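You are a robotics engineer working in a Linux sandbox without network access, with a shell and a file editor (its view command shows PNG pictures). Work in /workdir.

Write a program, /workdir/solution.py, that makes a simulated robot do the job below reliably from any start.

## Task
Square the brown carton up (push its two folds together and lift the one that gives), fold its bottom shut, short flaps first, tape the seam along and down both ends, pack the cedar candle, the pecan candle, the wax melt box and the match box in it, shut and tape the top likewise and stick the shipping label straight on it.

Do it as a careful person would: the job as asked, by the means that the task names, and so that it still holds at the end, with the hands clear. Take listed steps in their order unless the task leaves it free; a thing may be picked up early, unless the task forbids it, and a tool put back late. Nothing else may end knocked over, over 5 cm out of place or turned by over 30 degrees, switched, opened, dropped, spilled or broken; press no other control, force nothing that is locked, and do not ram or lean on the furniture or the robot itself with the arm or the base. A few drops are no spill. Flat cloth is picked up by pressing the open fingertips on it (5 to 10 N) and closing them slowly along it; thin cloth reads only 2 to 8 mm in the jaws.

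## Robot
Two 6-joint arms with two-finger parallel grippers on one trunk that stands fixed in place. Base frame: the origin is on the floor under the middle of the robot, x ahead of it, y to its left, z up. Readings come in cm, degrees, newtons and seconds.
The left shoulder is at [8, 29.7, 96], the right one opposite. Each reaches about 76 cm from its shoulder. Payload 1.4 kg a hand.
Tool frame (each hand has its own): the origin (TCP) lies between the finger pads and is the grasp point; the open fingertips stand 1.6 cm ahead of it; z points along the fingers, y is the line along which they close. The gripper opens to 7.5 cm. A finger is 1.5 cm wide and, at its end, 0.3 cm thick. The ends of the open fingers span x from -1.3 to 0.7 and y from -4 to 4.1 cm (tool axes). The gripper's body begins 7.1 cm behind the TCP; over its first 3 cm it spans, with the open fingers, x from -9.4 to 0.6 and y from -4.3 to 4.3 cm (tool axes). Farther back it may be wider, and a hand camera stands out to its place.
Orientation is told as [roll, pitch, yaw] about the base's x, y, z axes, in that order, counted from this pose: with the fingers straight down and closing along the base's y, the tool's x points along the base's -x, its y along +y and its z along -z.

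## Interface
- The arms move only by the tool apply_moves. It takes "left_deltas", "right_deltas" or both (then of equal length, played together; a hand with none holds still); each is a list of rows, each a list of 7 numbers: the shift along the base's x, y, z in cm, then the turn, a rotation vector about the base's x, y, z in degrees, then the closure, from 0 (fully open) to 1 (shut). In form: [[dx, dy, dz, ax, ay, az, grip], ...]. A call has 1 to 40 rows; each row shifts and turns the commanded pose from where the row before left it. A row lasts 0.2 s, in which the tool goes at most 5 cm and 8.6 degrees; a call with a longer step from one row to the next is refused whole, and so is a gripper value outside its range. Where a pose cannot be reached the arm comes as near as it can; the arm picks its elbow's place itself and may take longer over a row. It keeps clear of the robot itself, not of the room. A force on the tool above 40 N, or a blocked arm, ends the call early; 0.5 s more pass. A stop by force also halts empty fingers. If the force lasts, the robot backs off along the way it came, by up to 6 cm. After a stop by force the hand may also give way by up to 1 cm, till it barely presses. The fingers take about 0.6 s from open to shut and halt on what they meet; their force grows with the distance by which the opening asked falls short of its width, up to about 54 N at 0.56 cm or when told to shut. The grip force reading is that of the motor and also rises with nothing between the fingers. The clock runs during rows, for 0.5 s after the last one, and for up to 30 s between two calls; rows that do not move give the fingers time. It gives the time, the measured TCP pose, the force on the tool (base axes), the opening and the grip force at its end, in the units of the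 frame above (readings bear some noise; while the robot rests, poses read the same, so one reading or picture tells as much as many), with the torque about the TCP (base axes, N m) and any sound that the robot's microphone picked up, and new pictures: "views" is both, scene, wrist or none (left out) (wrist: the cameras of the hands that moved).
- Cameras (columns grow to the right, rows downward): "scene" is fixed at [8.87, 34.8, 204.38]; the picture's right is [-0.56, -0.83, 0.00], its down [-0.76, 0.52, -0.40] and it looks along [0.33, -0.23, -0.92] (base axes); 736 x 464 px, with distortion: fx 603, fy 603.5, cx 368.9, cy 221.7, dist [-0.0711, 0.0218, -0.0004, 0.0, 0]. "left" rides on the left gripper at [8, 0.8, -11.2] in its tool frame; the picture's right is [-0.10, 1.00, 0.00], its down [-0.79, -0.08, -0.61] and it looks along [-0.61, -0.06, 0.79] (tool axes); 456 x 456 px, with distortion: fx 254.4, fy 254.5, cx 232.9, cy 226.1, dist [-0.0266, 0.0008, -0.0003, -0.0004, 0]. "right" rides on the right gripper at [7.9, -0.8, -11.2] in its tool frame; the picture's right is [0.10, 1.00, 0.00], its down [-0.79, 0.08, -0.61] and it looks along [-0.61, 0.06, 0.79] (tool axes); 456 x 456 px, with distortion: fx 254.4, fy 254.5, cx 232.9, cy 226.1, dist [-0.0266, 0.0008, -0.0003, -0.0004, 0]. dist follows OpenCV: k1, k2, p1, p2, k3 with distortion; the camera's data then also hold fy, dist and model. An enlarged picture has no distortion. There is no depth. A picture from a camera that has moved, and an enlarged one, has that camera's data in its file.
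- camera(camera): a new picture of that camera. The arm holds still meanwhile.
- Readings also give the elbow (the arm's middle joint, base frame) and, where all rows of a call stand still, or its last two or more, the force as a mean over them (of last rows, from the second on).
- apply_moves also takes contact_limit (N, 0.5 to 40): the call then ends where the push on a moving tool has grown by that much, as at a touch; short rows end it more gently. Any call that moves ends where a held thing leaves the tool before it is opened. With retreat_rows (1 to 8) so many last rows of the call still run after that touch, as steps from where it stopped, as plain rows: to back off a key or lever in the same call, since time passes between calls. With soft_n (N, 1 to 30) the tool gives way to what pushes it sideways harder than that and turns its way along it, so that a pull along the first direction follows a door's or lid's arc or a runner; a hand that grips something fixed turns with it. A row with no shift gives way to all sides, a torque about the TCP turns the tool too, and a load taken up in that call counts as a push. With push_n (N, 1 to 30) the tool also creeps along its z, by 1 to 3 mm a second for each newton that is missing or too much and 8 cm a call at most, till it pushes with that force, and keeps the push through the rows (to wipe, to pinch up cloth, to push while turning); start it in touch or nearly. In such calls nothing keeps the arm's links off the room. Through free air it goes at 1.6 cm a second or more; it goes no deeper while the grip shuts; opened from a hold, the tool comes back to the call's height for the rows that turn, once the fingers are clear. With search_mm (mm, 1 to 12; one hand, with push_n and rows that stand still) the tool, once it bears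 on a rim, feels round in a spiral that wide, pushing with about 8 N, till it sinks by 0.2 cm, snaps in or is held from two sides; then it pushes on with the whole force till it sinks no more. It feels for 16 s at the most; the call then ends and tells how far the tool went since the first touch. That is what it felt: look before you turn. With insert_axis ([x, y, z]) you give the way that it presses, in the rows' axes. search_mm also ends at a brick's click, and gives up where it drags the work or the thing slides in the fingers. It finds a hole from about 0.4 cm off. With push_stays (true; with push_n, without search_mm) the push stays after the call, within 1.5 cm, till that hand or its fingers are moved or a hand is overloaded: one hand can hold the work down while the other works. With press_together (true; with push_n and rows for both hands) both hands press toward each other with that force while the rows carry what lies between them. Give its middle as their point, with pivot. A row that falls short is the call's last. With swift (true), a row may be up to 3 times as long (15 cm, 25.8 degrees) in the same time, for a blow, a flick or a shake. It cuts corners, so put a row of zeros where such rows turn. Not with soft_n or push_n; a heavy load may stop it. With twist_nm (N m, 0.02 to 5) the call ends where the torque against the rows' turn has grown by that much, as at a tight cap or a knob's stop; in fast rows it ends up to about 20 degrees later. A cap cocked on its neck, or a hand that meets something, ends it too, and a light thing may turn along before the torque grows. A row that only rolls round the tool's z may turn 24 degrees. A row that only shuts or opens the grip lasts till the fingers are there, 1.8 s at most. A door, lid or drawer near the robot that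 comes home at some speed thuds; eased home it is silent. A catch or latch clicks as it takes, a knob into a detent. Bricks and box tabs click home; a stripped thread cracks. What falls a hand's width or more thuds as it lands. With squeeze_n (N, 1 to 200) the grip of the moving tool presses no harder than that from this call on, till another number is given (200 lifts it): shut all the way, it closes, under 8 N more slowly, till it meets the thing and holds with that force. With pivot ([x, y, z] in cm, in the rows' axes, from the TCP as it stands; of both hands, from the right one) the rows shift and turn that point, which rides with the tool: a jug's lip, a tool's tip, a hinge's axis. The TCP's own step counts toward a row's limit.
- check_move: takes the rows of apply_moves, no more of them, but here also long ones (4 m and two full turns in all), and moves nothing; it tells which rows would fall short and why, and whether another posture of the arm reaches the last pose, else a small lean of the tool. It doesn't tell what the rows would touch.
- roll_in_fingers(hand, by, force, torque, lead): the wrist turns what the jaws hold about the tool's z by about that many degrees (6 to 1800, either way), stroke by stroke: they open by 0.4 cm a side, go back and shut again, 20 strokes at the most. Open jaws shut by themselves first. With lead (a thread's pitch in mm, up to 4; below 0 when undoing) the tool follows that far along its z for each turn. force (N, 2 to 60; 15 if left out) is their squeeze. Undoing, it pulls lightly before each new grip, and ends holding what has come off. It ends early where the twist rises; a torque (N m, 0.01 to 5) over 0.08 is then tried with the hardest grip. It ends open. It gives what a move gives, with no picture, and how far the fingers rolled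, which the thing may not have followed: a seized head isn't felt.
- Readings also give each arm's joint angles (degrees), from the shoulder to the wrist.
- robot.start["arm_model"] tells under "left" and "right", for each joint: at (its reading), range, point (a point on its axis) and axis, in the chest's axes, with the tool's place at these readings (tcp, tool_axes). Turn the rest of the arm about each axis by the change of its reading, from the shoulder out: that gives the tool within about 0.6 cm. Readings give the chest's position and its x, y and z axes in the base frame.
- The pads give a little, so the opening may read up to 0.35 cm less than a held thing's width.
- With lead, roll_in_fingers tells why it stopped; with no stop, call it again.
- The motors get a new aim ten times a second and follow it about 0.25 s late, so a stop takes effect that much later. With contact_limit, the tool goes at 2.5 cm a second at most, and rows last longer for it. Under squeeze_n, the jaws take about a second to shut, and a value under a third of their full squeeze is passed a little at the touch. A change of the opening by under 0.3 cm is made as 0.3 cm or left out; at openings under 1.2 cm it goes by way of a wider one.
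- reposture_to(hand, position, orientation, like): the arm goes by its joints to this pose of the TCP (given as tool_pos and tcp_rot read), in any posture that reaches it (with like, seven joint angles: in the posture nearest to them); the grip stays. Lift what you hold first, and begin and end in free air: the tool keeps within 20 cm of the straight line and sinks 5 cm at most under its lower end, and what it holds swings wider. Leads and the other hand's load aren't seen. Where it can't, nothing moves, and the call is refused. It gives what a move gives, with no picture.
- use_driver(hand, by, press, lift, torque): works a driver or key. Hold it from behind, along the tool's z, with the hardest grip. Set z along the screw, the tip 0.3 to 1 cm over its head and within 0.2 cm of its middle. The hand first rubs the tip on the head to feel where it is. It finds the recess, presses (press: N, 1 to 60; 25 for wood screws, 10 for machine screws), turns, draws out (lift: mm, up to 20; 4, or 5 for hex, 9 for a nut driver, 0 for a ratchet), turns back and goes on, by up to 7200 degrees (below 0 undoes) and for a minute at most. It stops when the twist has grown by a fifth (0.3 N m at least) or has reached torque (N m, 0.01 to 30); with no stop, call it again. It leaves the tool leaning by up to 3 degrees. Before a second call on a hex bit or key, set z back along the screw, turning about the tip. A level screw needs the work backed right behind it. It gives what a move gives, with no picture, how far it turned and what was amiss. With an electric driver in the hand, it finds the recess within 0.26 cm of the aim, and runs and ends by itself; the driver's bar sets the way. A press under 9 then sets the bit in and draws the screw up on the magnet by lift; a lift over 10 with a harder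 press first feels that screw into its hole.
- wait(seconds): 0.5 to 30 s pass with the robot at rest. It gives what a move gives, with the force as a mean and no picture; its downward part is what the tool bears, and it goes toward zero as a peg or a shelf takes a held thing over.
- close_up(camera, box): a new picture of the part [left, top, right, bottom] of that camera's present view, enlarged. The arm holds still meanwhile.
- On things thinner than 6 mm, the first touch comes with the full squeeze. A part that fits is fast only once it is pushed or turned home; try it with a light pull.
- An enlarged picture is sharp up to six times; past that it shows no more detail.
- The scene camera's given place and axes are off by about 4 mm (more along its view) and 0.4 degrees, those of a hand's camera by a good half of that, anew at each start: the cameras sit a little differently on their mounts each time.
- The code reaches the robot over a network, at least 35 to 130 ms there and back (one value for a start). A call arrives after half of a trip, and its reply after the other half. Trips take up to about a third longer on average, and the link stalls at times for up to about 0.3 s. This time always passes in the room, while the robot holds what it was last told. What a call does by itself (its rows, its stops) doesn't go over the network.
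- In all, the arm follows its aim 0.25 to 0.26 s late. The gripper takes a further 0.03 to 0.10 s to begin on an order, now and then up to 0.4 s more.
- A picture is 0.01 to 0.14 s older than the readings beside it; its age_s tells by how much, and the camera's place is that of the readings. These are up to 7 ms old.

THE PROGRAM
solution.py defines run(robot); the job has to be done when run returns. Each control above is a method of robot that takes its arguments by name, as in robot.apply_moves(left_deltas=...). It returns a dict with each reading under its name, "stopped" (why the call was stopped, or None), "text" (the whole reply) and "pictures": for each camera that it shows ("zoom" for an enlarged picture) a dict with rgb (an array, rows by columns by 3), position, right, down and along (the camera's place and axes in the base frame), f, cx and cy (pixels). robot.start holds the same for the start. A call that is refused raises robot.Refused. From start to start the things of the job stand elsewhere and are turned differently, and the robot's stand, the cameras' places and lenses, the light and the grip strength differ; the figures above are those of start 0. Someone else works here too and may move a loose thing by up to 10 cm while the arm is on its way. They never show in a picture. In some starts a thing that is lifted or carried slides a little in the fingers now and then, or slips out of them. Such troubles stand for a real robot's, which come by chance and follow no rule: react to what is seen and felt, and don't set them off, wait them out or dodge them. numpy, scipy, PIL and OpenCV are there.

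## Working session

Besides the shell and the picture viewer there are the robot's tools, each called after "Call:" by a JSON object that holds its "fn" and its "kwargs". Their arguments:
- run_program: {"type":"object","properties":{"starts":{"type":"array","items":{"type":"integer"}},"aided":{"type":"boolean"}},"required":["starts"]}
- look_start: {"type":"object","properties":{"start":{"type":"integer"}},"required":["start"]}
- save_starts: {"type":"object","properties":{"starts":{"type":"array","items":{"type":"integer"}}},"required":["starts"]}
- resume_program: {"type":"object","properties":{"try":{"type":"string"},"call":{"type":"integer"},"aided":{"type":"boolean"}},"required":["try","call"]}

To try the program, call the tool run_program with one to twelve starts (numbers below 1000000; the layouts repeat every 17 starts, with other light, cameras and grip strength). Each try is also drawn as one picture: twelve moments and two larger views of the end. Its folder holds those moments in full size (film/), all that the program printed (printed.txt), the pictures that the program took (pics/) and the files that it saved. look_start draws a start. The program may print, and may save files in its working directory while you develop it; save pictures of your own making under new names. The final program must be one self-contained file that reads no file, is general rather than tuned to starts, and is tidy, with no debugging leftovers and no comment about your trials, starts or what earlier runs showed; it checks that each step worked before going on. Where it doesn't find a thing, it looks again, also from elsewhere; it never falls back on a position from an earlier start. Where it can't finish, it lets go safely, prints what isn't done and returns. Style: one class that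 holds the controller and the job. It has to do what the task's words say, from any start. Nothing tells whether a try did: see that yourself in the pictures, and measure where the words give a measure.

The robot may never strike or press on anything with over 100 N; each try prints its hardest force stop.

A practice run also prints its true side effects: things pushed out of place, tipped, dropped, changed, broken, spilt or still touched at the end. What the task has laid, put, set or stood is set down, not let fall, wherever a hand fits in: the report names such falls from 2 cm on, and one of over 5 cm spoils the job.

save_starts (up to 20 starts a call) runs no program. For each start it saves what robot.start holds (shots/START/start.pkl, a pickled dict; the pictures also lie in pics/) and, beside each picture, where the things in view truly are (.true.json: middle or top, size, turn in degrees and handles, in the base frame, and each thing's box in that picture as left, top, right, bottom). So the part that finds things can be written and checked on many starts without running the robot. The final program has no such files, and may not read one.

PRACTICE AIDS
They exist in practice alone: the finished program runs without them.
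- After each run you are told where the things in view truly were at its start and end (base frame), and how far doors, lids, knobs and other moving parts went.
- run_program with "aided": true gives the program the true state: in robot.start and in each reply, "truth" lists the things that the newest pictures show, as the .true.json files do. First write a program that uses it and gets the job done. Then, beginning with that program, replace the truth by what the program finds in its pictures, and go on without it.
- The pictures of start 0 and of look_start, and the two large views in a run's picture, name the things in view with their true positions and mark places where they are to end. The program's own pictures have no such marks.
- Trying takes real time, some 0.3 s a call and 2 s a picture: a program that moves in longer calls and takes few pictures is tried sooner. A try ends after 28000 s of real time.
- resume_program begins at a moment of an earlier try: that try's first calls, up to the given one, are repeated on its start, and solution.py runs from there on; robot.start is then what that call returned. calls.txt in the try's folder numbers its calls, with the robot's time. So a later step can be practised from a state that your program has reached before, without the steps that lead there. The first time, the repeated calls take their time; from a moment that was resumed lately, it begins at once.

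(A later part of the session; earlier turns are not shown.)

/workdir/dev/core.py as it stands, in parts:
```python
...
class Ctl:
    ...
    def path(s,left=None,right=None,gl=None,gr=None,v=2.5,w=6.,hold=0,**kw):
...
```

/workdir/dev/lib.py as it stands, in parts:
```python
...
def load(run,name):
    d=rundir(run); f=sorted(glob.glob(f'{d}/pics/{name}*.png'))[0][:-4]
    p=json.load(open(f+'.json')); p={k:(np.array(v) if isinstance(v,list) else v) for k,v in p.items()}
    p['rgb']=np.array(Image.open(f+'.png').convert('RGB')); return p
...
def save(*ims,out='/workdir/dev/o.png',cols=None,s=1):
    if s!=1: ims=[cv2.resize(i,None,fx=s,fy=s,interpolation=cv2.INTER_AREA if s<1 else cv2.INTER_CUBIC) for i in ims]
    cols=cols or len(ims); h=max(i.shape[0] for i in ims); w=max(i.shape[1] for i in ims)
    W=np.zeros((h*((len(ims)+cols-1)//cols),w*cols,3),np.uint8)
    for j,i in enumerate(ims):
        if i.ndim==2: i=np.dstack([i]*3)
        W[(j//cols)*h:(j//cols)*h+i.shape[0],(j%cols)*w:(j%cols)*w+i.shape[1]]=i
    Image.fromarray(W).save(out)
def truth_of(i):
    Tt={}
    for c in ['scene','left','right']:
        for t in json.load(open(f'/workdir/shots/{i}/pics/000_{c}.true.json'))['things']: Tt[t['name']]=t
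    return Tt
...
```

```bash
cd /workdir; cat src/p4_turn.py src/p5_fold.py src/p6_gun.py src/dev.py
```

```text
    # ---- turning the carton

    def pinch_pose(self, hand, K, grip, lean, swing, standoff=0.):
        """The pose of a shut hand whose fingertips meet a short wall at the grip (y, z in the carton's frame)."""
        side = SIDE[hand]
        R = rot(Z, heading(K[:3, 0]) - 90) @ rot(Y, -swing) @ rot(X, -side * lean) @ DOWN
        return tip_pose(apply(K, (side * (LENGTH / 2 + CARD + .2 + standoff), *grip)), R)

    def carry(self, K, goal, grip, folds=None, lift=1.):
        """Takes the carton between two fingertips, on which it turns till the grip is uppermost, and sets it down."""
        way = carry_path(K, goal, plate_corners(carton_plates(np.eye(4), folds)), lift)
        turn = rotvec(goal[:3, :3] @ K[:3, :3].T) @ K[:3, 0]
        self.place_carton(K, folds)

        def poses(hand, style):
            lean, first, last = style
            return [self.pinch_pose(hand, at, grip, lean, swing) for at, swing in zip(way, np.linspace(first, last, len(way)))]

        def score(hand, style):
            path = poses(hand, style)
            ends = [self.pinch_pose(hand, at, grip, style[0], swing, 3) for at, swing in ((K, style[1]), (goal, style[2]))]
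            helps = (style[1] - style[2]) * np.sign(turn) * (abs(turn) > 30)
            return (min(2.5, self.room(hand, [ends[0], *path[::2], path[-1], ends[1]], 0, ('arm', 'carton')))
                    + .005 * helps - .02 * abs(style[0] - 40))

        styles = list(itertools.product((32, 40, 50), (0, 15, 30, 45, 60), (0, 15, 30, 45)))
        style = {hand: self.best(styles, lambda s: score(hand, s), 'hold the carton') for hand in SIDE}
        off = lambda at, end, standoff: {hand: [self.pinch_pose(hand, at, grip, style[hand][0], style[hand][end], standoff)]
                                         for hand in SIDE}
        for hand, (M,) in off(K, 1, 3).items():
            self.travel(hand, M, gap=0)
        self.follow(off(K, 1, .8), step=1)
        lags = {hand: self.lag(hand) - K[:3, 0] * (self.lag(hand) @ K[:3, 0]) for hand in SIDE}
        paths = {hand: [loaded(hand, shifted(M, lags[hand]), -SIDE[hand] * PINCH * at[:3, 0])
                        for at, M in zip(way, poses(hand, style[hand]))] for hand in SIDE}
        self.follow({hand: [shifted(M, lags[hand]), paths[hand][0]] for hand, (M,) in off(K, 1, 0).items()}, step=.8, hold=2)
        self.note_('held')
        for part in (slice(1, 5), slice(5, 10), slice(10, 11)):
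            self.follow({hand: path[part] for hand, path in paths.items()}, step=1, turn=3, hold=2)
            self.note_(part.stop)
        self.follow({hand: [shifted(path[-1], -.4 * Z)] for hand, path in paths.items()}, step=.5, hold=2)
        self.note_('down')
        self.follow(off(goal, 2, 3.5), step=.8)
        self.place_carton(goal, folds)
        self.note_('off')

    # ---- folding the flaps

    def folding_styles(self, K, end, wall, angles):
        """For each hand: how much room it has to take this flap through these angles, and in which style."""
        half = wall_frames()[wall][1] / 2 - 2
        styles = np.array(list(itertools.product(np.linspace(-half, half, 7), (*range(-60, 61, 10), *range(120, 241, 10)),
                                                 (0, 5, 10), (5, 12, 20), (-20, 0, 20))))
        paths = np.stack([palm_pose(K, end, wall, styles, angle) for angle in (angles[0], *angles)], 1)
        paths[:, 0, 2, 3] += 3
        touched = [carton_plates(K, {(wall, end): angle})[f'carton {wall} {end}'] for angle in (angles[0], *angles)]
        cost = np.abs(styles - (0, 0, 3, 8, 0)) @ (.02, 0, .03, .02, .01) + .6 * sin(styles[:, 1]) ** 2
        scores = {hand: np.minimum(self.rooms(hand, paths, 0, [f'carton {wall} {end}'], touched, 6)[0], 1.2) - cost
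                  for hand in SIDE}
        return {hand: (score.max(), styles[score.argmax()]) for hand, score in scores.items()}

    def fold(self, K, end, wall, start=0, hands=tuple(SIDE)):
        """Lays the fingers flat on a flap's edge and strokes it over, pressing so that the carton stays in place."""
        angles = np.linspace(start, 84, 5)
        found = self.folding_styles(K, end, wall, angles)
        hand = max(hands, key=lambda hand: found[hand][0])
        room, style = found[hand]
        self.log_(hand, style, room)
        if room < -2:
            raise RuntimeError(f'no room to fold the {wall} flap')
        palm = lambda angle: palm_pose(K, end, wall, style, angle)
        inward = (K @ flap_frame(wall, end))[:3, 1]
        self.travel(hand, shifted(palm(start), 3 * Z), gap=0)
        self.move(hand, shifted(palm(start), 1.3 * Z), step=1)
        offset = self.lag(hand) * (.7, .7, 0)
        for angle in angles:
            push = wall_frames()[wall][1] / LENGTH * np.interp(angle, [0, 20, 60], [11, 13, 10])
            slant = np.interp(angle, [0, 20, 45, 85], [5, 15, 15, 0])
            at = shifted(palm(angle), offset)
            self.move(hand, loaded(hand, at, push * (inward * sin(slant) - Z * cos(slant)), apply(at, PALM)), step=.6, turn=3)
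            self.note_(int(angle))
        self.move(hand, palm(70), palm(55), shifted(palm(40), 2 * Z), step=1.2)
        self.note_('off')

    def creasing_pose(self, K, end, wall, style, depth, middle):
        """The pose of a hand astride a wall. Style: the place along the wall, the lean along it, the roll."""
        along, lean, roll = style
        hinge = K @ flap_frame(wall, end)
        return hinge @ tip_pose(vec(along, middle, -depth), rot(Y, lean) @ DOWN @ rot(Z, roll))

    def crease(self, K, end, wall, gap, hold=3):
        """Pinches a half-folded flap against the inside of its wall, so that it springs back no farther than level."""
        styles = list(itertools.product(np.arange(-4, 5), np.arange(-35, 36, 5), (0, 180)))
        stages = (-7, 1.6), (-3, 1.6), (CREASE_DEPTH, 1.6), (CREASE_DEPTH, .4)
        paths = [[self.creasing_pose(K, end, wall, style, *stage) for stage in stages] for style in styles]
        skip = ('carton left', 'carton right')
        scores = {hand: np.minimum(self.rooms(hand, paths, 4, skip)[0], 2) - np.abs(styles) @ (.03, .01, 0) for hand in SIDE}
        hand = max(SIDE, key=lambda hand: scores[hand].max() + .3 * SIDE[hand] * np.sign(paths[0][0][1, 3] - K[1, 3]))
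        above, near, down, pinched = paths[scores[hand].argmax()]
        self.log_(hand, styles[scores[hand].argmax()], scores[hand].max())
        self.travel(hand, above, gap=6)
        self.move(hand, near, step=1.5)
        lag = self.lag(hand)
        self.move(hand, loaded(hand, shifted(down, lag), -5 * Z), step=.8)
        self.note_('astride')
        for _ in range(3):
            if self.move(hand, loaded(hand, shifted(pinched, lag), -5 * Z), gap=gap, step=.3, hold=hold, squeeze_n=25):
                break
        self.note_('pinched')
        self.move(hand, shifted(down, lag), gap=6, step=.4)
        self.move(hand, above, step=1.5)
        self.note_('creased')

    # ---- handling the tape gun

    def place_gun(self, H):
        self.gun = H
        self.world['gun head'] = (H @ pose((8.5, 1.7, 0)), vec(9.3, 6.3, GUN_HEIGHT))
        self.world['gun handle'] = (H @ pose((-6.5, 0, 0)), vec(6.5, 1.3, 1.5))

    def take_gun(self, grip):
        self.travel('left', backed(self.gun @ grip, 9), gap=4.5)
        self.place_gun(self.look_at_gun())
        at = self.gun @ grip
        self.move('left', backed(at, 4), step=1.5)
        self.move('left', shifted(at, self.lag('left')), step=1.5)
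        self.move('left', gap=0, hold=3, squeeze_n=200)
        if not 1.6 < self.gap('left') < 3 and not self.dry:
            raise RuntimeError('the gun is not in the hand')
        del self.world['gun head'], self.world['gun handle']
        self.grip = grip
        self.weight['left'] = (GUN_WEIGHT, apply(inverse(grip), GUN_CENTRE))
        self.load['left'] = moved_balls(inverse(grip), GUN_BALLS)
        self.move('left', shifted(at, 7 * Z), step=1.2)

    def lay_gun(self, H):
        at = H @ self.grip
        self.travel('left', shifted(at, 7 * Z))
        self.move('left', shifted(at, 2 * Z), step=1.5)
        at = shifted(at, self.lag('left') * (1, 1, 0))
        self.move('left', at, step=.7)
        self.weight['left'] = (0., np.zeros(3))
        self.move('left', at, step=.7)
        self.move('left', gap=4.5, hold=3)
        self.load['left'] = np.zeros((0, 4))
        self.move('left', backed(at, 9))
        self.place_gun(H)

    def gun_rest(self):
        """A place near the table's edge where the gun lies so that either grip reaches it."""
        def room(H):
            balls = moved_balls(H, GUN_BALLS)
            clear = min(box_gap(balls, box) for name, box in self.world.items() if not name.startswith(('table', 'gun')))
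            hands = [self.room('left', [backed(H @ grip, 9), H @ grip, shifted(H @ grip, 7 * Z)], 4.5, ('arm', 'gun', 'table'))
                     for grip in (CARRY_GRIP, WORK_GRIP)]
            return min(2, clear, *hands) + .02 * H[0, 3]
        y = self.gun[1, 3]
        return self.best([pose((self.edge + x, y + aside, TABLE + GUN_HEIGHT), rot(Z, yaw)) for x in (2, 4, 7, 10)
                          for aside in (0, 2, 4, 6, 8) for yaw in (-15, -22, -29, -36, -43)], room, 'lay the gun down')

# ================= development only =================
import pickle
np.set_printoptions(precision=2, suppress=True, linewidth=200)
KPTS={'brown carton':('centre',(0,-7.42,0)),'brown carton back wall':('centre',(0,7.42,0)),'brown carton left wall':('centre',(10.68,0,0)),'brown carton right wall':('centre',(-10.68,0,0))}
for _e,_s in (('top',1),('bottom',-1)):
    for _n,_p in (('front',(0,-7.42,5.1)),('back',(0,7.42,5.1)),('left',(10.68,0,4.7)),('right',(-10.68,0,4.7))): KPTS[f'brown carton {_n} {_e} flap']=('pivot',(_p[0],_p[1],_s*_p[2]))
OFF={0:(0,0),1:(-10,-5),2:(5,-5),3:(5,5),4:(0,5),5:(5,-5),6:(-5,0),7:(-5,0),8:(-10,-5),9:(-10,0),10:(0,-5),11:(-5,-5),12:(-5,5),13:(-5,5),14:(-10,-5),15:(0,-5),16:(0,10)}
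LABELS=[(50.9,-29.5),(40.9,-34.5),(54.4,-29.1),(53.7,-23.6),(48.6,-24.2),(49.3,-35.9),(45.6,-27.3),(40.5,-33.5),(34.3,-35.1),(39.3,-30.5),(50.9,-29.9),(41.3,-33.6),(47.6,-23.4),(44.9,-26.5),(34.1,-33.3),(46.9,-34.2),(50.9,-19.5)]
def rpy(r,p,y): return Rotation.from_euler('xyz',[r,p,y],degrees=True).as_matrix()@DOWN
def fm(v,n=1): return '['+' '.join(f'{x:.{n}f}'.replace('-0.0','0.0') if n else str(int(round(x))) for x in v)+']'
class Dev(Packer):
    def __init__(s,robot):
        s.T={}; s.now={}; s.n=0; s.scene=None; s.dry=type(robot).__name__=='Dry'; s.note(robot.start); s.log=[]; super().__init__(robot)
        s.marks={}
        if 'STATE' in globals():
            import base64,zlib; s.__dict__.update(pickle.loads(zlib.decompress(base64.b85decode(STATE))))
        if s.dry: robot.ctl=s
    def mark(s,name):
        st={k:v for k,v in s.__dict__.items() if k not in('robot','log','marks','dry','scene')}
        st['reply']={k:v for k,v in s.reply.items() if k not in('pictures','text')}
        s.marks[name]=pickle.dumps(st); print(f'@{name}={s.n}',end=' ')
    def note(s,r):
        if r.get('truth'): s.now={t['name']:t for t in r['truth']}; s.T.update(s.now)
    def call(s,name,**a):
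        r=super().call(name,**a); s.n+=1; s.note(r); s.log.append({k:v for k,v in r.items() if k not in('pictures','text')})
        short=[(k[:5],r[k]) for k in r if 'out of reach' in k]
        if r.get('stopped') or short: print(f'  #{s.n} STOP',r.get('stopped'),short)
        if 'sound' in ' '.join(r): print(f'  #{s.n} SOUND',[r[k] for k in r if 'sound' in k])
        return r
    def ang(s,n): return s.now.get('brown carton '+n,{}).get('now')
    def lw(s):
        return s.ang('left wall') or s.ang('right wall') or (180-s.ang('back wall') if s.ang('back wall') else 90)
    def K(s):
        th=s.lw(); a=[];b=[]
        for t in s.now.values():
            if t['name'] in KPTS: k,p=KPTS[t['name']]; a.append((p[0]-p[1]*cos(th),p[1]*sin(th),p[2])); b.append(t[k])
        a=np.array(a,float);b=np.array(b,float)
        R=Rotation.align_vectors(b-b.mean(0),a-a.mean(0))[0].as_matrix()
        return pose(b.mean(0)-R@a.mean(0),R)
    def state(s):
        o=sorted(''.join(w[0] for w in n.split()[2:4])+f"={t['now']:.0f}" for n,t in s.now.items() if 'flap' in n and abs(t['now'])>1.5)
        try: K=s.K(); o.append(f"w={s.lw():.0f} K{fm(K[:3,3])} x{heading(K[:3,0]):.0f}"+(f"/{K[2,0]:.2f} z{fm(K[:3,2],2)}" if abs(K[2,2])<.9995 else ''))
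        except Exception: pass
        g=s.now.get('red tape gun')
        if g: o.append(f"gun{fm(g['centre'])}y{g['yaw']:.0f}t{g['tilt']:.0f}")
        return ' '.join(o)
    def say(s,tag,hs=tuple(SIDE),extra=''):
        o=f'#{s.n} {tag}'
        for h in hs: o+=f" |{h[0]} {fm(s.tip(h))} F{fm(s.force(h),0)}"+(f' g{s.gap(h):.1f}' if s.gap(h)>.05 else '')
        print(o,extra)
    def snap(s,tag,p=(45,0,88),half=24,hs=tuple(SIDE)):
        if s.scene is None: s.scene=s.call('camera',camera='scene')['pictures']['scene']
        sc=s.scene; u=project(sc,p); k=half*sc['f']/np.linalg.norm(np.array(p)-sc['position'])
        pic=s.call('close_up',camera='scene',box=[int(v) for v in (max(0,u[0]-k*1.3),max(0,u[1]-k*.85),min(735,u[0]+k*1.3),min(463,u[1]+k*.85))])['pictures']['zoom']
        s.say(tag,hs,s.state()); return pic
    def note_(s,tag,*extra,p=None,half=24):
        if isinstance(tag,tuple): tag=fm(tag,0)
        if s.pics: s.snap(f'{tag}'+''.join(' '+fm(np.ravel(e),0 if np.size(e)==3 else 1) for e in extra),s.focus if p is None else p,half)
    def log_(s,what,o,room):
        o=np.array(o,float); print(f'<{what}:',(fm(o[:3,3])+f'{heading(o[:,0]):.0f}') if o.shape==(4,4) else fm(o.ravel(),0),f'{room:.1f}>',end=' ')
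    pics=True; focus=(45,-2,84)
    def truth_world(s,i):
        ox,oy=OFF[i%17]; T=s.T
        s.world['table']=(pose((80+ox,0,56)),vec(50,120,20))
        s.world['board']=(pose((66.6+ox+7.5,4+oy,88.5),rot(Y,31)),vec(.3,21,14.6))
        l=T['shipping label']; R=rot(Z,l['yaw']+90); s.world['feeder']=(pose(vec(*l['centre'][:2],79.75)+R@vec(1.4,0,0),R),vec(7.2,6,3.75))
        its=[T[n] for n in('cedar candle','pecan candle','wax melt box','match box')]
        for t in its: s.world['item '+t['name']]=(pose(t['centre'],rot(Z,t['yaw'])),vec(*t['size'])/2)
        s.world['tray']=(pose((*np.mean([t['centre'] for t in its],0)[:2],76.6),rot(Z,its[0]['yaw'])),vec(9.5,8.5,.6))
        s.world['shirt']=(pose((45+ox,70+oy,80)),vec(9,10,5))
        s.world['gun']=(pose((50+ox,49+oy,78.9)),vec(16,7,2.9)); s.edge=30+ox; s.bench=vec(np.interp(ox,[-10,5],[42,48]),oy*.7-1,76)
    def flat(s):
        t=s.now.get('brown carton left wall') or s.T['brown carton left wall']; a=vec(*t['axis']); a=a*np.sign(a[0])
        yaw=s.now['brown carton']['yaw']+90 if 'brown carton' in s.now else heading(a); R=rot(Z,yaw)
        return pose(vec(*t['centre'][:2],76)-3.3*R[:,1],R)
    def eye(s,h): return s.call('camera',camera=h)['pictures'][h]
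    def look_at_gun(s):
        if s.dry: return s.gun
        s.eye('left'); return gunH(s)
    def find_start(s):
        l=s.T['shipping label']['centre']
        return min(range(17),key=lambda i:np.linalg.norm(vec(*LABELS[i])-l[:2]))
    def world5(s,off=(5,-5),label=((49.3,-35.9),-28),tray=((57.9,25),-1)):
        s.world['table']=(pose((80+off[0],0,56)),vec(50,120,20))
        s.world['board']=(pose((66.6+off[0]+7.5,4+off[1],88.5),rot(Y,31)),vec(.3,21,14.6))
        R=rot(Z,label[1]); s.world['feeder']=(pose(vec(*label[0],79.75)+R@vec(1.4,0,0),R),vec(7.2,6,3.75))
        s.world['tray']=(pose((*tray[0],78.1),rot(Z,tray[1])),vec(8.5,9.5,2.1))
    def box(s,K,th=90,hz=12.4,name='carton'):
        s.world[name]=(K,vec(10.85+7.4*abs(cos(th)),7.6*sin(th),hz))
def upside(x,y,az,up=-1):
    return pose((x,y,88.4 if up<0 else 81.5),axes(up*Z,rot(Z,az)@X))
def run(robot):
    c=Dev(robot)
    try: experiment(c)
    finally:
        if not c.dry: pickle.dump(c.log,open('replies.pkl','wb')); pickle.dump(c.marks,open('marks.pkl','wb'))
def G1(phi=12,x=-3.5): return pose((x,0,0),axes(vec(sin(phi),0,-cos(phi)),-X))
def G2(phi=22,x=-1.5): return pose((x,0,0),axes(vec(sin(phi),0,-cos(phi)),X))
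def gunH(c):
    g=c.T['red tape gun']; R=rot(Z,g['yaw']); return pose(vec(*g['centre'])+R@vec(-2.4,-1.7,0),R)
def gun_true(c,H0):
    from scipy.optimize import least_squares
    g=c.now.get('red tape gun')
    if c.dry or not g: return H0
    def H(p): return pose(H0[:3,3]+p[:3],Rotation.from_rotvec(p[3:],degrees=True).as_matrix()@H0[:3,:3])
    def res(p):
        M=H(p)
        return np.r_[(apply(M,(2.4,1.7,0))-g['centre'])/.04,(apply(M,(-6.95,0,0))-g['handles'][0])/.04,wrap(heading(M[:,0])-g['yaw'])*np.hypot(*M[:2,0])/.3,(np.degrees(np.arccos(M[2,2]))-g['tilt'])/.3,p[3:]/15]
    return H(least_squares(res,np.zeros(6)).x)
def gunat(C,s,h,g):
    R=np.column_stack([vec(sin(g),0,-cos(g)),vec(-cos(g),0,-sin(g)),vec(0,1,0)])
    return C@pose(vec(s,0,h)-R@ROLLER,R)
def view(hand,target,az,down,dist):
    d=vec(cos(az)*cos(down+13),sin(az)*cos(down+13),-sin(down+13)); R=axes(d,-Z+vec(-cos(az),-sin(az),0))
    return pose(vec(*target)-dist*(R@vec(-.22,0,.975))-R@vec(8,.8*SIDE[hand],-11.2),R)
def gunballs(G):
    pts=[(x,0,0,1.8) for x in (-12,-9,-6,-3)]+[(6.15,2.7,0,5.6),(2,0,0,3.5),(12,-1.5,0,3.3),(16,-3,1.6,1.6),(16,-3,-1.6,1.6)]
    return np.array([[*apply(inverse(G),p[:3]),p[3]] for p in pts])
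def zoom(c,cam,p,half):
    pic=c.eye(cam)
    u=project(pic,p); k=half*pic['f']/np.linalg.norm(np.array(p)-pic['position']); h,w=pic['rgb'].shape[:2]
    if not c.dry: return c.call('close_up',camera=cam,box=[int(v) for v in (max(0,u[0]-k),max(0,u[1]-k),min(w-1,u[0]+k),min(h-1,u[1]+k))])['pictures']['zoom']
```

```bash
cd /workdir; cat dev/b.sh dev/lib.py dev/dry.py dev/g.py dev/e20.py dev/e21.py dev/e22.py dev/e24.py dev/mont.py dev/replay.py; ls runs | tail -60 | tr '\n' ' '
```

```text
#!/bin/bash
# b.sh experiment.py [RUN:mark]
cd /workdir; cat src/p[0-8]*.py src/dev.py "$1" > solution.py
if [ -n "$2" ]; then python3 - "$2" >> solution.py <<'PY'
import sys,glob,pickle,zlib,base64
r,m=sys.argv[1].split(':'); d=sorted(glob.glob('/workdir/runs/*'))[-1] if r=='L' else glob.glob(f'/workdir/runs/{r}*')[0]
b=pickle.load(open(d+'/marks.pkl','rb'))[m]; print('STATE=',base64.b85encode(zlib.compress(b)))
print('resume',d.split('/')[-1],pickle.loads(b)['n'],file=sys.stderr)
PY
fi
python3 -c "import ast;ast.parse(open('solution.py').read())"
import sys,json,glob,pickle
from PIL import Image
for f in sorted(glob.glob('/workdir/src/p[0-8]*.py')): pass
exec(''.join(open(f).read() for f in sorted(glob.glob('/workdir/src/p[0-8]*.py')))+open('/workdir/src/dev.py').read())
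def rundir(run): return sorted(glob.glob('/workdir/runs/*'))[-1] if run=='L' else (run if '/' in run else glob.glob(f'/workdir/runs/{run}*')[0])
def load(run,name):
    d=rundir(run); f=sorted(glob.glob(f'{d}/pics/{name}*.png'))[0][:-4]
    p=json.load(open(f+'.json')); p={k:(np.array(v) if isinstance(v,list) else v) for k,v in p.items()}
    p['rgb']=np.array(Image.open(f+'.png').convert('RGB')); return p
def ortho(pic,x0,x1,y0,y1,z,k=40,grid=1,M=np.eye(4)):
    xs=x1-(np.arange(int((x1-x0)*k))+.5)/k; ys=y1-(np.arange(int((y1-y0)*k))+.5)/k
    P=apply(M,np.stack(np.broadcast_arrays(xs[:,None],ys[None,:],z),-1))
    uv=project(pic,P).astype(np.float32)
    im=cv2.remap(pic['rgb'],uv[...,0],uv[...,1],cv2.INTER_CUBIC)
    if grid:
        for x in range(int(np.ceil(x0)),int(x1)+1):
            if x%grid: continue
            cv2.putText(im,str(x),(0,int((x1-x)*k)+4),0,.35,(255,255,0))
            for y in range(int(np.ceil(y0)),int(y1)+1):
                if y%grid==0: cv2.circle(im,(int((y1-y)*k),int((x1-x)*k)),1,(0,255,255),-1)
        for y in range(int(np.ceil(y0)),int(y1)+1):
            if y%grid==0: cv2.putText(im,str(y),(int((y1-y)*k)-7,10),0,.35,(255,255,0))
    return im
def save(*ims,out='/workdir/dev/o.png',cols=None,s=1):
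    if s!=1: ims=[cv2.resize(i,None,fx=s,fy=s,interpolation=cv2.INTER_AREA if s<1 else cv2.INTER_CUBIC) for i in ims]
    cols=cols or len(ims); h=max(i.shape[0] for i in ims); w=max(i.shape[1] for i in ims)
    W=np.zeros((h*((len(ims)+cols-1)//cols),w*cols,3),np.uint8)
    for j,i in enumerate(ims):
        if i.ndim==2: i=np.dstack([i]*3)
        W[(j//cols)*h:(j//cols)*h+i.shape[0],(j%cols)*w:(j%cols)*w+i.shape[1]]=i
    Image.fromarray(W).save(out)
def truth_of(i):
    Tt={}
    for c in ['scene','left','right']:
        for t in json.load(open(f'/workdir/shots/{i}/pics/000_{c}.true.json'))['things']: Tt[t['name']]=t
    return Tt
OFF={0:(0,0),1:(-10,-5),2:(5,-5),3:(5,5),4:(0,5),5:(5,-5),6:(-5,0),7:(-5,0),8:(-10,-5),9:(-10,0),10:(0,-5),11:(-5,-5),12:(-5,5),13:(-5,5),14:(-10,-5),15:(0,-5),16:(0,10)}
#!/usr/bin/env python3
"""kinematic dry run of solution.py: dry.py START | dry.py RUN:CALL [-v]"""
import io,contextlib,os,sys
exec(open('/workdir/dev/lib.py').read())
class Dry:
    class Refused(Exception): pass
    def __init__(s,arg):
        i=int(arg)%17; s.start=pickle.load(open(f'/workdir/shots/{i}/start.pkl','rb')); s.start['truth']=list(truth_of(i).values())
        if 'STATE' in ns:
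            import base64,zlib; st=pickle.loads(zlib.decompress(base64.b85decode(ns['STATE']))); s.start.update(st['reply']); s.start['truth']=list(st['now'].values())
        s.n=0; s.msg=[]; s.ctl=None
        s.M={h:pose(s.start[h+'_tool_pos'],rpy(*s.start[h+'_tcp_rot'])) for h in SIDE}; s.g={h:s.start[h+'_finger_gap'] for h in SIDE}
        if 'STATE' in ns: s.M=dict(st['sent'])
    def sag(s,h):
        w,p=s.ctl.weight[h]; return loaded(h,s.M[h],-w*Z,apply(s.M[h],p)) if w else s.M[h]
    def reply(s):
        r=dict(s.start); r['stopped']=None; r['text']=''
        for k in [k for k in r if 'out of reach' in k]: del r[k]
        for h in SIDE:
            M=s.sag(h); r[h+'_tool_pos']=list(M[:3,3]); r[h+'_tcp_rot']=list(Rotation.from_matrix(M[:3,:3]@DOWN).as_euler('xyz',degrees=True)); r[h+'_finger_gap']=s.g[h]
        r['pictures']=dict(s.start['pictures'],zoom=s.start['pictures']['scene']); return r
    def apply_moves(s,left_deltas=None,right_deltas=None,**kw):
        s.n+=1; D={h:d for h,d in zip(SIDE,(left_deltas,right_deltas)) if d}; W={}; c=s.ctl
        def w(k,v,lim):
            if v<lim: W[k]=min(W.get(k,99),round(float(v),1))
        for i in range(len(next(iter(D.values())))):
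            for h,d in D.items():
                r=d[i]; assert np.linalg.norm(r[:3])<=5 and np.linalg.norm(r[3:6])<=8.6
                s.M[h]=pose(s.M[h][:3,3]+r[:3],Rotation.from_rotvec(r[3:6],degrees=True).as_matrix()@s.M[h][:3,:3]); s.g[h]=7.5*(1-r[6])
            Q={h:solve_joints(h,s.sag(h)) for h in SIDE}; B={h:c.balls(h,Q[h][0],s.g[h]) for h in SIDE}
            for h in D:
                q,m=Q[h]; w(f'{h[0]}:j{np.minimum(q-JOINT_LOW,JOINT_HIGH-q).argmin()}',m,4)
                for k,b in c.world.items(): w(f'{h[0]}:{k}',box_gap(B[h],b),1.5 if k in('robot','mast') else .5)
            w('arms',arm_gap(B['left'],B['right']),1.5)
        if W: s.msg.append(f'{c.n+1}:'+' '.join(f'{k}={v}' for k,v in W.items()))
        return s.reply()
    def camera(s,**k): s.n+=1; return s.reply()
    close_up=wait=camera
if __name__=='__main__':
    os.chdir('/tmp'); ns={}; exec(open('/workdir/solution.py').read(),ns)
    d=Dry(sys.argv[1])
    try:
        with contextlib.redirect_stdout(sys.stdout if '-v' in sys.argv else io.StringIO()): ns['run'](d)
    finally: print(' | '.join(d.msg) or 'clear', f'({d.n} calls)')
class GunRig:
    def __init__(s,c,S): s.c=c; s.S=S; s.G=c.grip; s.box=[200,120,425,270]
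    def rep(s,tag,cams=()):
        c=s.c; c.call('close_up',camera='scene',box=s.box); H=gun_true(c,c.measured('left')@inverse(s.G)); L=inverse(s.S)@H
        print(c.n,tag,'roller',fm(apply(L,ROLLER)),f'lean {np.degrees(np.arctan2(L[0,0],-L[2,0])):.0f} side {np.degrees(np.arcsin(L[2,2])):.0f} yaw {np.degrees(np.arcsin(L[0,2])):.0f}','F',fm(s.S[:3,:3].T@c.force('left'),0),fm(rotvec((inverse(H)@c.measured('left')@inverse(c.grip))[:3,:3]),0),c.state().split(' gun')[0],[n for n in c.now if 'tape' in n and 'gun' not in n] or '')
        for k in cams: c.eye(k)
        s.H=H
    def fix(s): s.G=inverse(s.H)@s.c.aim['left']
    def at(s,x,h,g,F=(0,0)):
        M=gun_on(s.S,x,h,g); return loaded('left',M@s.G,s.S[:3,0]*F[0]-Z*F[1],apply(M,ROLLER))
def experiment(c):
    c.focus=(50,-2,94); c.now=dict(c.T)
    c.note_('look'); K=c.K()
    folds={('left',-1):90,('right',-1):90,('back',-1):52,('front',-1):25}
    c.place_carton(K,folds); c.fold(K,-1,'front',25,['right']); K=c.K(); c.mark('long')
    folds['front',-1]=45; c.place_carton(K,folds)
    S=K@pose((0,0,-5.28),np.diag([1.,-1,-1]))
    def hp(h,lean,roll): return S@tip_pose(vec(-6.5,0,h),rot(Y,-lean)@DOWN@rot(Z,roll))
    lean,roll=c.best([(l,r) for l in (20,30) for r in (0,180)],lambda o:c.room('right',[hp(9,*o),hp(0,*o)],7,('arm','carton'))+o[0]*.01,'hold')
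    c.travel('right',hp(7.5,lean,roll),gap=7.5)
    lag=c.lag('right')*(.7,.7,0); at=lambda h,F: loaded('right',shifted(hp(h,lean,roll),lag),-F*Z)
    c.move('right',at(3,5),step=.7); c.note_('h3')
    c.move('right',at(1.5,14),gap=5,step=.5); c.note_('h1')
    c.move('right',at(0,18),gap=3,step=.5); c.note_('h0'); K=c.K(); c.mark('held')
    S=K@pose((0,0,-5.28),np.diag([1.,-1,-1]))
    c.place_carton(K,{k:90 for k in folds})
    G=c.grip
    def at(s,h,g,F=(0,0)):
        M=gun_on(S@pose(R=rot(X,4)),s,h,g); return loaded('left',M@G,S[:3,0]*F[0]-Z*F[1],apply(M,ROLLER))
    def rep(tag):
        r=apply(inverse(S)@c.measured('left')@inverse(G),ROLLER); c.snap(tag+' roller'+fm(r),(50,3,96),16)
        print([(n,{k:v for k,v in t.items() if k not in('name','box')}) for n,t in c.now.items() if 'tape' in n and 'gun' not in n])
    c.travel('left',at(2,7,-30)); rep('over'); c.mark('over')
    c.move('left',at(2,2.5,-30),at(2,2.5,-30,(0,10)),step=.7,hold=5); rep('press')
    c.move('left',at(8,2.5,-30,(2,10)),step=.5,hold=2); rep('go')
    c.mark('go')
def experiment(c):
    K=c.K(); S=K@pose((0,0,-5.28),np.diag([1.,-1,-1]))
    def rep(tag):
        c.call('close_up',camera='scene',box=[215,120,425,260]); H=gun_true(c,c.measured('left')@inverse(c.grip)); L=inverse(S)@H
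        print(c.n,tag,'roller',fm(apply(L,ROLLER)),f'lean {np.degrees(np.arctan2(L[0,0],-L[2,0])):.0f} side {np.degrees(np.arcsin(L[2,2])):.0f} yaw {np.degrees(np.arcsin(L[0,2])):.0f}','F',fm(c.force('left'),0),f'gap {c.gap("left"):.2f}',fm(rotvec((inverse(H)@c.measured('left')@inverse(c.grip))[:3,:3]),0),[n for n in c.now if 'tape' in n and 'gun' not in n],end=' ')
        c.eye('right'); print(); return H
    H=rep('over'); G=inverse(H)@c.aim['left']
    def at(s,h,g,F=(0,0)):
        M=gun_on(S,s,h,g); return loaded('left',M@G,S[:3,0]*F[0]-Z*F[1],apply(M,ROLLER))
    c.move('left',at(3,3,-25),step=.7); H=rep('near'); G=inverse(H)@c.aim['left']
    c.move('left',at(2,1.2,-25),at(2,1.2,-25,(0,6)),step=.5,hold=3); rep('touch')
    c.move('left',at(2,1.2,-25,(0,14)),step=.5,hold=5); rep('press')
    c.move('left',at(5,1.2,-25,(0,14)),step=.4,hold=2); rep('go')
    c.move('left',at(5,1.2,-25,(0,6)),at(4,1.2,-65,(0,6)),step=.6,turn=3,hold=5); rep('low')
    c.move('left',at(7,1.2,-65,(0,6)),step=.4,hold=2); rep('go')
    c.move('left',at(7,1.2,-65),at(7,6,-50),step=.6,hold=2); rep('up')
class GunRig:
    def __init__(s,c,S): s.c=c; s.S=S; s.G=c.grip; s.box=[200,120,425,270]
    def rep(s,tag,cams=()):
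        c=s.c; c.call('close_up',camera='scene',box=s.box); H=gun_true(c,c.measured('left')@inverse(s.G)); L=inverse(s.S)@H
        print(c.n,tag,'roller',fm(apply(L,ROLLER)),f'lean {np.degrees(np.arctan2(L[0,0],-L[2,0])):.0f} side {np.degrees(np.arcsin(L[2,2])):.0f} yaw {np.degrees(np.arcsin(L[0,2])):.0f}','F',fm(s.S[:3,:3].T@c.force('left'),0),fm(rotvec((inverse(H)@c.measured('left')@inverse(c.grip))[:3,:3]),0),c.state().split(' gun')[0],[n for n in c.now if 'tape' in n and 'gun' not in n] or '')
        for k in cams: c.eye(k)
        s.H=H
    def fix(s): s.G=inverse(s.H)@s.c.aim['left']
    def at(s,x,h,g,F=(0,0)):
        M=gun_on(s.S,x,h,g); return loaded('left',M@s.G,s.S[:3,0]*F[0]-Z*F[1],apply(M,ROLLER))
def experiment(c):
    K=c.K(); S=K@pose((0,0,-5.28),np.diag([1.,-1,-1])); r=GunRig(c,S); at=r.at
    r.rep('over'); r.fix(); c.move('left',at(3,3,-40),step=.7); r.rep('near',['left']); r.fix()
    c.move('left',at(2,1.2,-40),at(2,1.2,-40,(0,6)),step=.5,hold=3)
    c.move('left',at(2,1.2,-40,(2,6)),at(9,1.2,-55,(2,6)),step=.5,hold=1); r.rep('go')
    c.move('left',at(10.85,1.2,-60,(2,5)),at(11.7,.85,-60,(-1,4)),at(12.05,0,-60,(-4,2)),step=.4,hold=1); r.rep('edge')
    c.move('left',at(12.05,-5,-60,(-4,2)),step=.4,hold=1); r.rep('down'); c.mark('down')
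    c.move('left',at(12.05,-5,-40,(-3,2)),step=.6,turn=3,hold=1); r.rep('tilt')
    c.move('left',at(13.5,-5.5,-25,(0,3)),step=.6,turn=3,hold=1); r.rep('tilt')
    c.move('left',at(16,-6,-10,(0,3)),step=.6,turn=3,hold=1); r.rep('tilt')
    c.move('left',at(20,-2,-10),at(24,6,-30),step=.8,turn=3,hold=1); r.rep('away'); c.mark('away')
def experiment(c):
    i=c.find_start(); c.truth_world(i); c.world['carton']=(c.flat()@pose((0,-7,.5)),vec(13,19,.7))
    c.park('left'); c.park('right'); sc=c.eye('scene')
    for p in ((48,-20,76),(48,5,76),(48,30,76),(48,50,76)):
        u=project(sc,p); b=[int(v) for v in (max(0,u[0]-140),max(0,u[1]-110),min(735,u[0]+140),min(463,u[1]+110))]
        if b[2]>b[0]+20 and b[3]>b[1]+20: c.call('close_up',camera='scene',box=b)
    rng=np.random.default_rng(1); out=[]
    for h in SIDE:
        n=0
        while n<22:
            R=leaning(0,rng.uniform(-10,70),rng.uniform(-55,55))@rot(Z,rng.uniform(-110,110))
            M=pose((rng.uniform(30,55),SIDE[h]*rng.uniform(-12,35),rng.uniform(88,105)),R)
            look=R@vec(-.61,0,.79); cam=apply(M,(8,0,-11.2)); hit=cam+look*(76-cam[2])/min(look[2],-1e-3)
            if look[2]>-.6 or not(42<hit[0]<62 and -25<hit[1]<40) or c.room(h,[M,M],0)<3: continue
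            c.travel(h,M,gap=0); pic=c.eye(h); out.append((h,c.measured(h),c.reply[h+'_joint angles'],pic,c.aim[h])); n+=1
        c.park(h)
    if not c.dry: pickle.dump(out,open('cal.pkl','wb'))
#!/usr/bin/env python3
# mont.py run pattern... [-c cols] [-s scale] -> dev/o.png
import sys,glob
from PIL import Image,ImageDraw
a=sys.argv[1:]; cols=2; sc=1.0; out='/workdir/dev/o.png'
def opt(k,d,f):
    if k in a:
        i=a.index(k); v=f(a[i+1]); del a[i:i+2]; return v
    return d
cols=opt('-c',2,int); sc=opt('-s',1.0,float); out=opt('-o',out,str)
run=sorted(glob.glob('/workdir/runs/*'))[-1] if a[0]=='L' else glob.glob(f'/workdir/runs/{a[0]}*')[0]
fs=[]
for p in a[1:]: fs+=sorted(glob.glob(f'{run}/{p}.png' if '/' in p else f'{run}/pics/{p}.png'))
ims=[Image.open(f).convert('RGB') for f in fs]
ims=[im.resize((int(im.width*sc),int(im.height*sc)),Image.LANCZOS) for im in ims]
w=max(i.width for i in ims); h=max(i.height for i in ims)
W=Image.new('RGB',(w*min(cols,len(ims)),h*((len(ims)+cols-1)//cols)))
for j,(im,f) in enumerate(zip(ims,fs)):
    d=ImageDraw.Draw(im); d.rectangle((0,0,70,12),fill=0); d.text((2,0),f.split('/')[-1][:-4],fill=(255,255,0))
    W.paste(im,((j%cols)*w,(j//cols)*h))
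W.save(out); print(run,len(ims),W.size)
"""replay.py RUN [hand]: feeds the logged replies to solution.py and prints command minus measured joints"""
import io,contextlib,os
exec(open('/workdir/dev/lib.py').read())
d=rundir(sys.argv[1]); L=pickle.load(open(d+'/replies.pkl','rb')); hand=sys.argv[2]
os.chdir('/tmp'); ns={}; exec(open('/workdir/solution.py').read(),ns); out=[]
S=pickle.load(open('/workdir/shots/5/start.pkl','rb')); S['truth']=list(truth_of(5).values())
class Rp:
    start=S; k=0
    def __getattr__(s,name):
        def f(**a):
            r=dict(L[s.k],pictures=dict(S['pictures'],zoom=S['pictures']['scene'])); s.k+=1; return r
        return f
F=ns['Dev'].follow
def follow(c,*a,**k):
    ok=F(c,*a,**k); C,M=c.sent[hand],c.measured(hand); e=solve_joints(hand,C)[0]-solve_joints(hand,M)[0]
    q=solve_joints(hand,M)[0]; _,P,A=arm_frames(hand,q); W=np.r_[c.force(hand),c.reply[hand+'_wrist_torque']]
    tau=-(np.cross(A,M[:3,3]-P)@W[:3]/100+A@W[3:])
    out.append(f"{c.n} cmd{fm(apply(C,FINGERTIP))} at{fm(c.tip(hand))} dq{fm(e)} kp*dq{fm(np.radians(e)*JOINT_STIFFNESS,2)} tau{fm(tau,2)}"); return ok
ns['Dev'].follow=follow
with contextlib.redirect_stdout(io.StringIO()): ns['run'](Rp())
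print('\n'.join(out[int(sys.argv[3]):int(sys.argv[4])]))
002_start0 003_start0 004_start3 005_start0 006_start0 007_start0 008_start0 009_start7 010_start9 011_start5 012_start5 013_start5 014_start5 015_start5 016_start5 017_start5 018_start5 019_start5 020_start5 021_start5 022_start5 023_start8 024_start5 025_start5 026_start10 026_start5 026_start8 027_start10 027_start5 028_start5 029_start5 030_start5 031_start5 032_start5 033_start5 034_start5 035_start5 036_start5 037_start5 038_start5 039_start5 040_start5 041_start5 042_start5 043_start5 044_start5 045_start5 046_start5 047_start5 048_start5 049_start5 050_start5 051_start5 053_start22 053_start5 
```

```bash
cd /workdir; ls runs/048_start5/pics runs/047_start5/pics runs/050_start5/pics runs/044_start5/pics | tr '\n' ' '; python3 - <<'E'
import glob,collections
for d in sorted(glob.glob('runs/*')):
    c=collections.Counter(f.split('_')[-1][:-4] for f in glob.glob(d+'/pics/*.png'))
    print(d[5:],dict(c),end='; ')
E
```

```text
runs/044_start5/pics: 139_zoom.json 139_zoom.png 150_scene.json 150_scene.png 151_zoom.json 151_zoom.png 153_zoom.json 153_zoom.png 155_zoom.json 155_zoom.png 157_zoom.json 157_zoom.png 159_zoom.json 159_zoom.png 161_zoom.json 161_zoom.png 163_zoom.json 163_zoom.png 165_zoom.json 165_zoom.png 168_zoom.json 168_zoom.png 170_zoom.json 170_zoom.png 173_zoom.json 173_zoom.png 175_zoom.json 175_zoom.png 177_zoom.json 177_zoom.png 179_zoom.json 179_zoom.png 181_zoom.json 181_zoom.png 183_zoom.json 183_zoom.png 186_zoom.json 186_zoom.png 188_zoom.json 188_zoom.png 190_zoom.json 190_zoom.png 193_zoom.json 193_zoom.png  runs/047_start5/pics: 139_zoom.json 139_zoom.png 146_scene.json 146_scene.png 147_zoom.json 147_zoom.png 149_zoom.json 149_zoom.png 151_zoom.json 151_zoom.png 153_zoom.json 153_zoom.png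 155_zoom.json 155_zoom.png 163_zoom.json 163_zoom.png 165_zoom.json 165_zoom.png 167_zoom.json 167_zoom.png 169_zoom.json 169_zoom.png 171_zoom.json 171_zoom.png 176_left.json 176_left.png 191_left.json 191_left.png 196_zoom.json 196_zoom.png  runs/048_start5/pics: 197_zoom.json 197_zoom.png 198_scene.json 198_scene.png 199_zoom.json 199_zoom.png 205_zoom.json 205_zoom.png 207_zoom.json 207_zoom.png 209_zoom.json 209_zoom.png 211_zoom.json 211_zoom.png 213_zoom.json 213_zoom.png 215_zoom.json 215_zoom.png 221_zoom.json 221_zoom.png 223_zoom.json 223_zoom.png 225_zoom.json 225_zoom.png 229_zoom.json 229_zoom.png 231_zoom.json 231_zoom.png 233_zoom.json 233_zoom.png  runs/050_start5/pics: 232_zoom.json 232_zoom.png 233_zoom.json 233_zoom.png 235_zoom.json 235_zoom.png 236_left.json 236_left.png 239_zoom.json 239_zoom.png 242_zoom.json 242_zoom.png 244_zoom.json 244_zoom.png 246_zoom.json 246_zoom.png 248_zoom.json 248_zoom.png 250_zoom.json 250_zoom.png 252_zoom.json 252_zoom.png 002_start0 {'scene': 2, 'right': 2, 'zoom': 5, 'left': 2}; 003_start0 {'left': 5, 'scene': 2, 'zoom': 2, 'right': 1}; 004_start3 {'scene': 2, 'zoom': 3, 'left': 1, 'right': 1}; 005_start0 {'scene': 2, 'zoom': 8, 'left': 1, 'right': 1}; 006_start0 {'zoom': 8, 'scene': 2, 'left': 1, 'right': 1}; 007_start0 {'zoom': 5, 'right': 3, 'scene': 1, 'left': 4}; 008_start0 {'scene': 2, 'left': 1, 'right': 1, 'zoom': 4}; 009_start7 {'scene': 2, 'left': 1, 'zoom': 5, 'right': 1}; 010_start9 {'scene': 2, 'left': 3, 'zoom': 9, 'right': 2}; 011_start5 {'scene': 2, 'left': 3, 'zoom': 7, 'right': 2}; 012_start5 {'zoom': 9, 'scene': 2, 'left': 2, 'right': 2}; 013_start5 {'zoom': 9, 'scene': 2, 'left': 1, 'right': 1}; 014_start5 {'zoom': 13, 'scene': 2, 'left': 1, 'right': 1}; 015_start5 {'zoom': 16, 'scene': 1}; 016_start5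 {'zoom': 13, 'scene': 1}; 017_start5 {'scene': 1, 'zoom': 7}; 018_start5 {'zoom': 23, 'scene': 1}; 019_start5 {'zoom': 10, 'scene': 2}; 020_start5 {'zoom': 11, 'scene': 1}; 021_start5 {'left': 9, 'zoom': 9, 'scene': 2, 'right': 1}; 022_start5 {'right': 9, 'zoom': 9, 'scene': 1, 'left': 1}; 023_start8 {'zoom': 4, 'left': 5, 'scene': 1, 'right': 1}; 024_start5 {'zoom': 7, 'right': 1, 'scene': 1}; 025_start5 {'zoom': 16, 'scene': 2, 'left': 1, 'right': 1}; 026_start10 {'zoom': 16, 'scene': 2, 'left': 1, 'right': 1}; 026_start5 {'zoom': 16, 'scene': 2, 'left': 1, 'right': 1}; 026_start8 {'zoom': 16, 'scene': 2, 'left': 1, 'right': 1}; 027_start10 {'scene': 2, 'left': 1, 'zoom': 11, 'right': 1}; 027_start5 {'scene': 2, 'left': 1, 'zoom': 11, 'right': 1}; 028_start5 {'scene': 2, 'left': 1, 'zoom': 5, 'right': 1}; 029_start5 {'scene': 2, 'left': 1, 'zoom': 5, 'right': 1}; 030_start5 {'scene': 1, 'zoom': 6, 'left': 1, 'right': 1}; 031_start5 {'scene': 2, 'zoom': 7, 'left': 2, 'right': 2}; 032_start5 {'zoom': 19, 'scene': 1}; 033_start5 {'zoom': 6, 'scene': 1}; 034_start5 {'zoom': 1}; 035_start5 {'scene': 1, 'left': 1, 'right': 1}; 036_start5 {'scene': 1, 'left': 1, 'right': 1}; 037_start5 {'left': 2, 'zoom': 8, 'scene': 1}; 038_start5 {'zoom': 13, 'scene': 1}; 039_start5 {'zoom': 8, 'left': 2, 'scene': 1}; 040_start5 {'scene': 1, 'zoom': 11, 'left': 2}; 041_start5 {'zoom': 14, 'scene': 1}; 042_start5 {'zoom': 14, 'scene': 1}; 043_start5 {'zoom': 12, 'scene': 1}; 044_start5 {'zoom': 21, 'scene': 1}; 045_start5 {'zoom': 11, 'scene': 1}; 046_start5 {'zoom': 21, 'scene': 1}; 047_start5 {'zoom': 12, 'left': 2, 'scene': 1}; 048_start5 {'zoom': 14, 'scene': 1}; 049_start5 {'right': 8, 'zoom': 9}; 050_start5 {'zoom': 10, 'left': 1}; 051_start5 {'zoom': 14, 'right': 6}; 053_start22 {'scene':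 1, 'left': 1, 'right': 1}; 053_start5 {'right': 23, 'left': 23, 'zoom': 4, 'scene': 2}; 
```

```bash
cd /workdir; python3 - <<'E'
exec(open('dev/lib.py').read())
ims=[load('044','151_zoom'),load('044','193_zoom'),load('048','215_zoom'),load('050','236_left'),load('047','176_left'),load('022','*right')]
print([i['rgb'].shape for i in ims])
save(*[cv2.resize(i['rgb'],(int(i['rgb'].shape[1]*420/i['rgb'].shape[0]),420)) for i in ims],cols=3,s=.85)
E
```

```text
[(461, 736, 3), (461, 736, 3), (461, 736, 3), (456, 456, 3), (456, 456, 3), (456, 456, 3)]
```

View /workdir/dev/o.png

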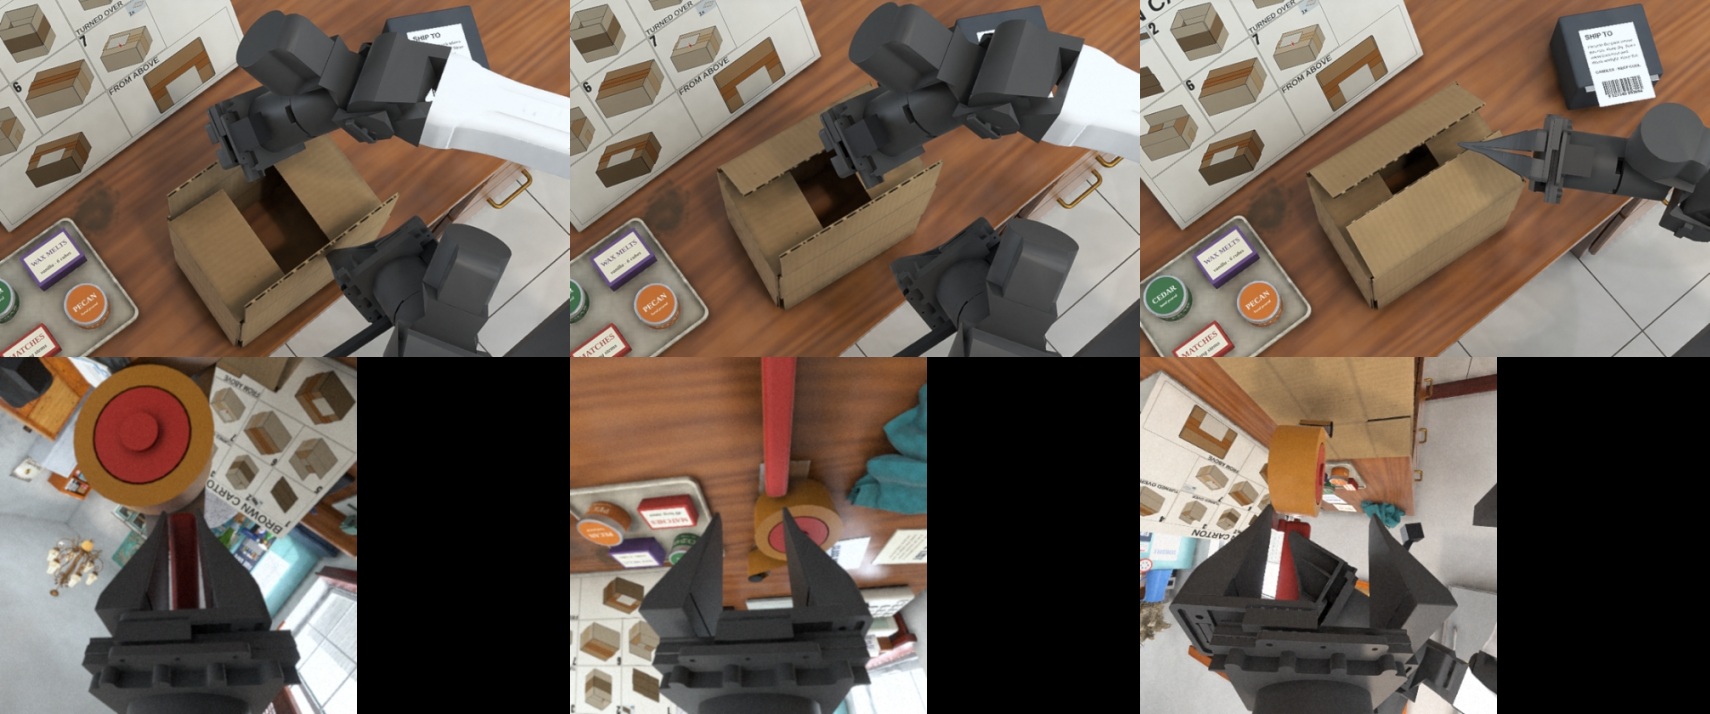

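```bash
cd /workdir; python3 - <<'E'
exec(open('dev/lib.py').read())
L=pickle.load(open('runs/044_start5/replies.pkl','rb'))
for r in L[9:14]: print(list(r.keys())[:5],len(r),'truth' in r, r.get('t'))
print(open('runs/044_start5/calls.txt').read()[-400:])
print(json.load(open('runs/044_start5/pics/151_zoom.json')))
print([ (t['name'],t.get('now')) for t in truth_of(5).values()])
print(pickle.load(open('shots/5/start.pkl','rb'))['pictures']['left'].keys())
import os
print([d[5:8] for d in sorted(glob.glob('runs/*')) if os.path.exists(d+'/replies.pkl')])
E
```

```text
['stopped', '1.81 times; it has an f, cx and cy of its own', 'truth'] 3 True None
['stopped', 't', 'left_tool_pos', 'left_tcp_rot', 'left_wrist_force'] 23 True 206.9
['stopped', '1.81 times; it has an f, cx and cy of its own', 'truth'] 3 True None
['stopped', 't', 'left_tool_pos', 'left_tcp_rot', 'left_wrist_force'] 23 True 208.4
['stopped', '1.81 times; it has an f, cx and cy of its own', 'truth'] 3 True None
22.1 s close_up
141 223.2 s apply_moves
142 223.3 s close_up
143 224.5 s apply_moves
144 224.5 s close_up
145 225.9 s apply_moves
146 226.0 s close_up
147 227.4 s apply_moves
148 227.4 s close_up
149 228.6 s apply_moves
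150 228.7 s close_up
151 229.8 s apply_moves
152 229.9 s close_up
153 231.1 s apply_moves
154 231.1 s close_up
155 234.5 s apply_moves
156 235.7 s apply_moves
157 235.7 s close_up

{'position': [25.86, 21.47, 185.58], 'right': [-0.6203, -0.7844, 0.0], 'down': [-0.7479, 0.5914, -0.3014], 'along': [0.2364, -0.1869, -0.9535], 'f': 1093.0, 'cx': 287.7, 'cy': 284.1, 'age_s': 0.074}
[('brown carton', None), ('cedar candle', None), ('brown carton inside', None), ('pecan candle', None), ('wax melt box', None), ('match box', None), ('shipping label', None), ('brown carton back bottom flap', 0.0), ('brown carton back wall', 178.0), ('brown carton front bottom flap', 0.0), ('brown carton left bottom flap', 0.0), ('brown carton left wall', 2.0), ('brown carton back top flap', 0.0), ('brown carton front top flap', 0.0), ('brown carton left top flap', 0.0), ('teal t-shirt', None)]
dict_keys(['position', 'right', 'down', 'along', 'f', 'cx', 'cy', 'fy', 'dist', 'model', 'age_s', 'rgb'])
['021', '022', '023', '024', '025', '026', '026', '026', '027', '027', '028', '029', '030', '031', '032', '033', '034', '035', '036', '037', '038', '039', '040', '041', '042', '043', '044', '045', '046', '047', '048', '049', '050', '051', '053', '053']
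```

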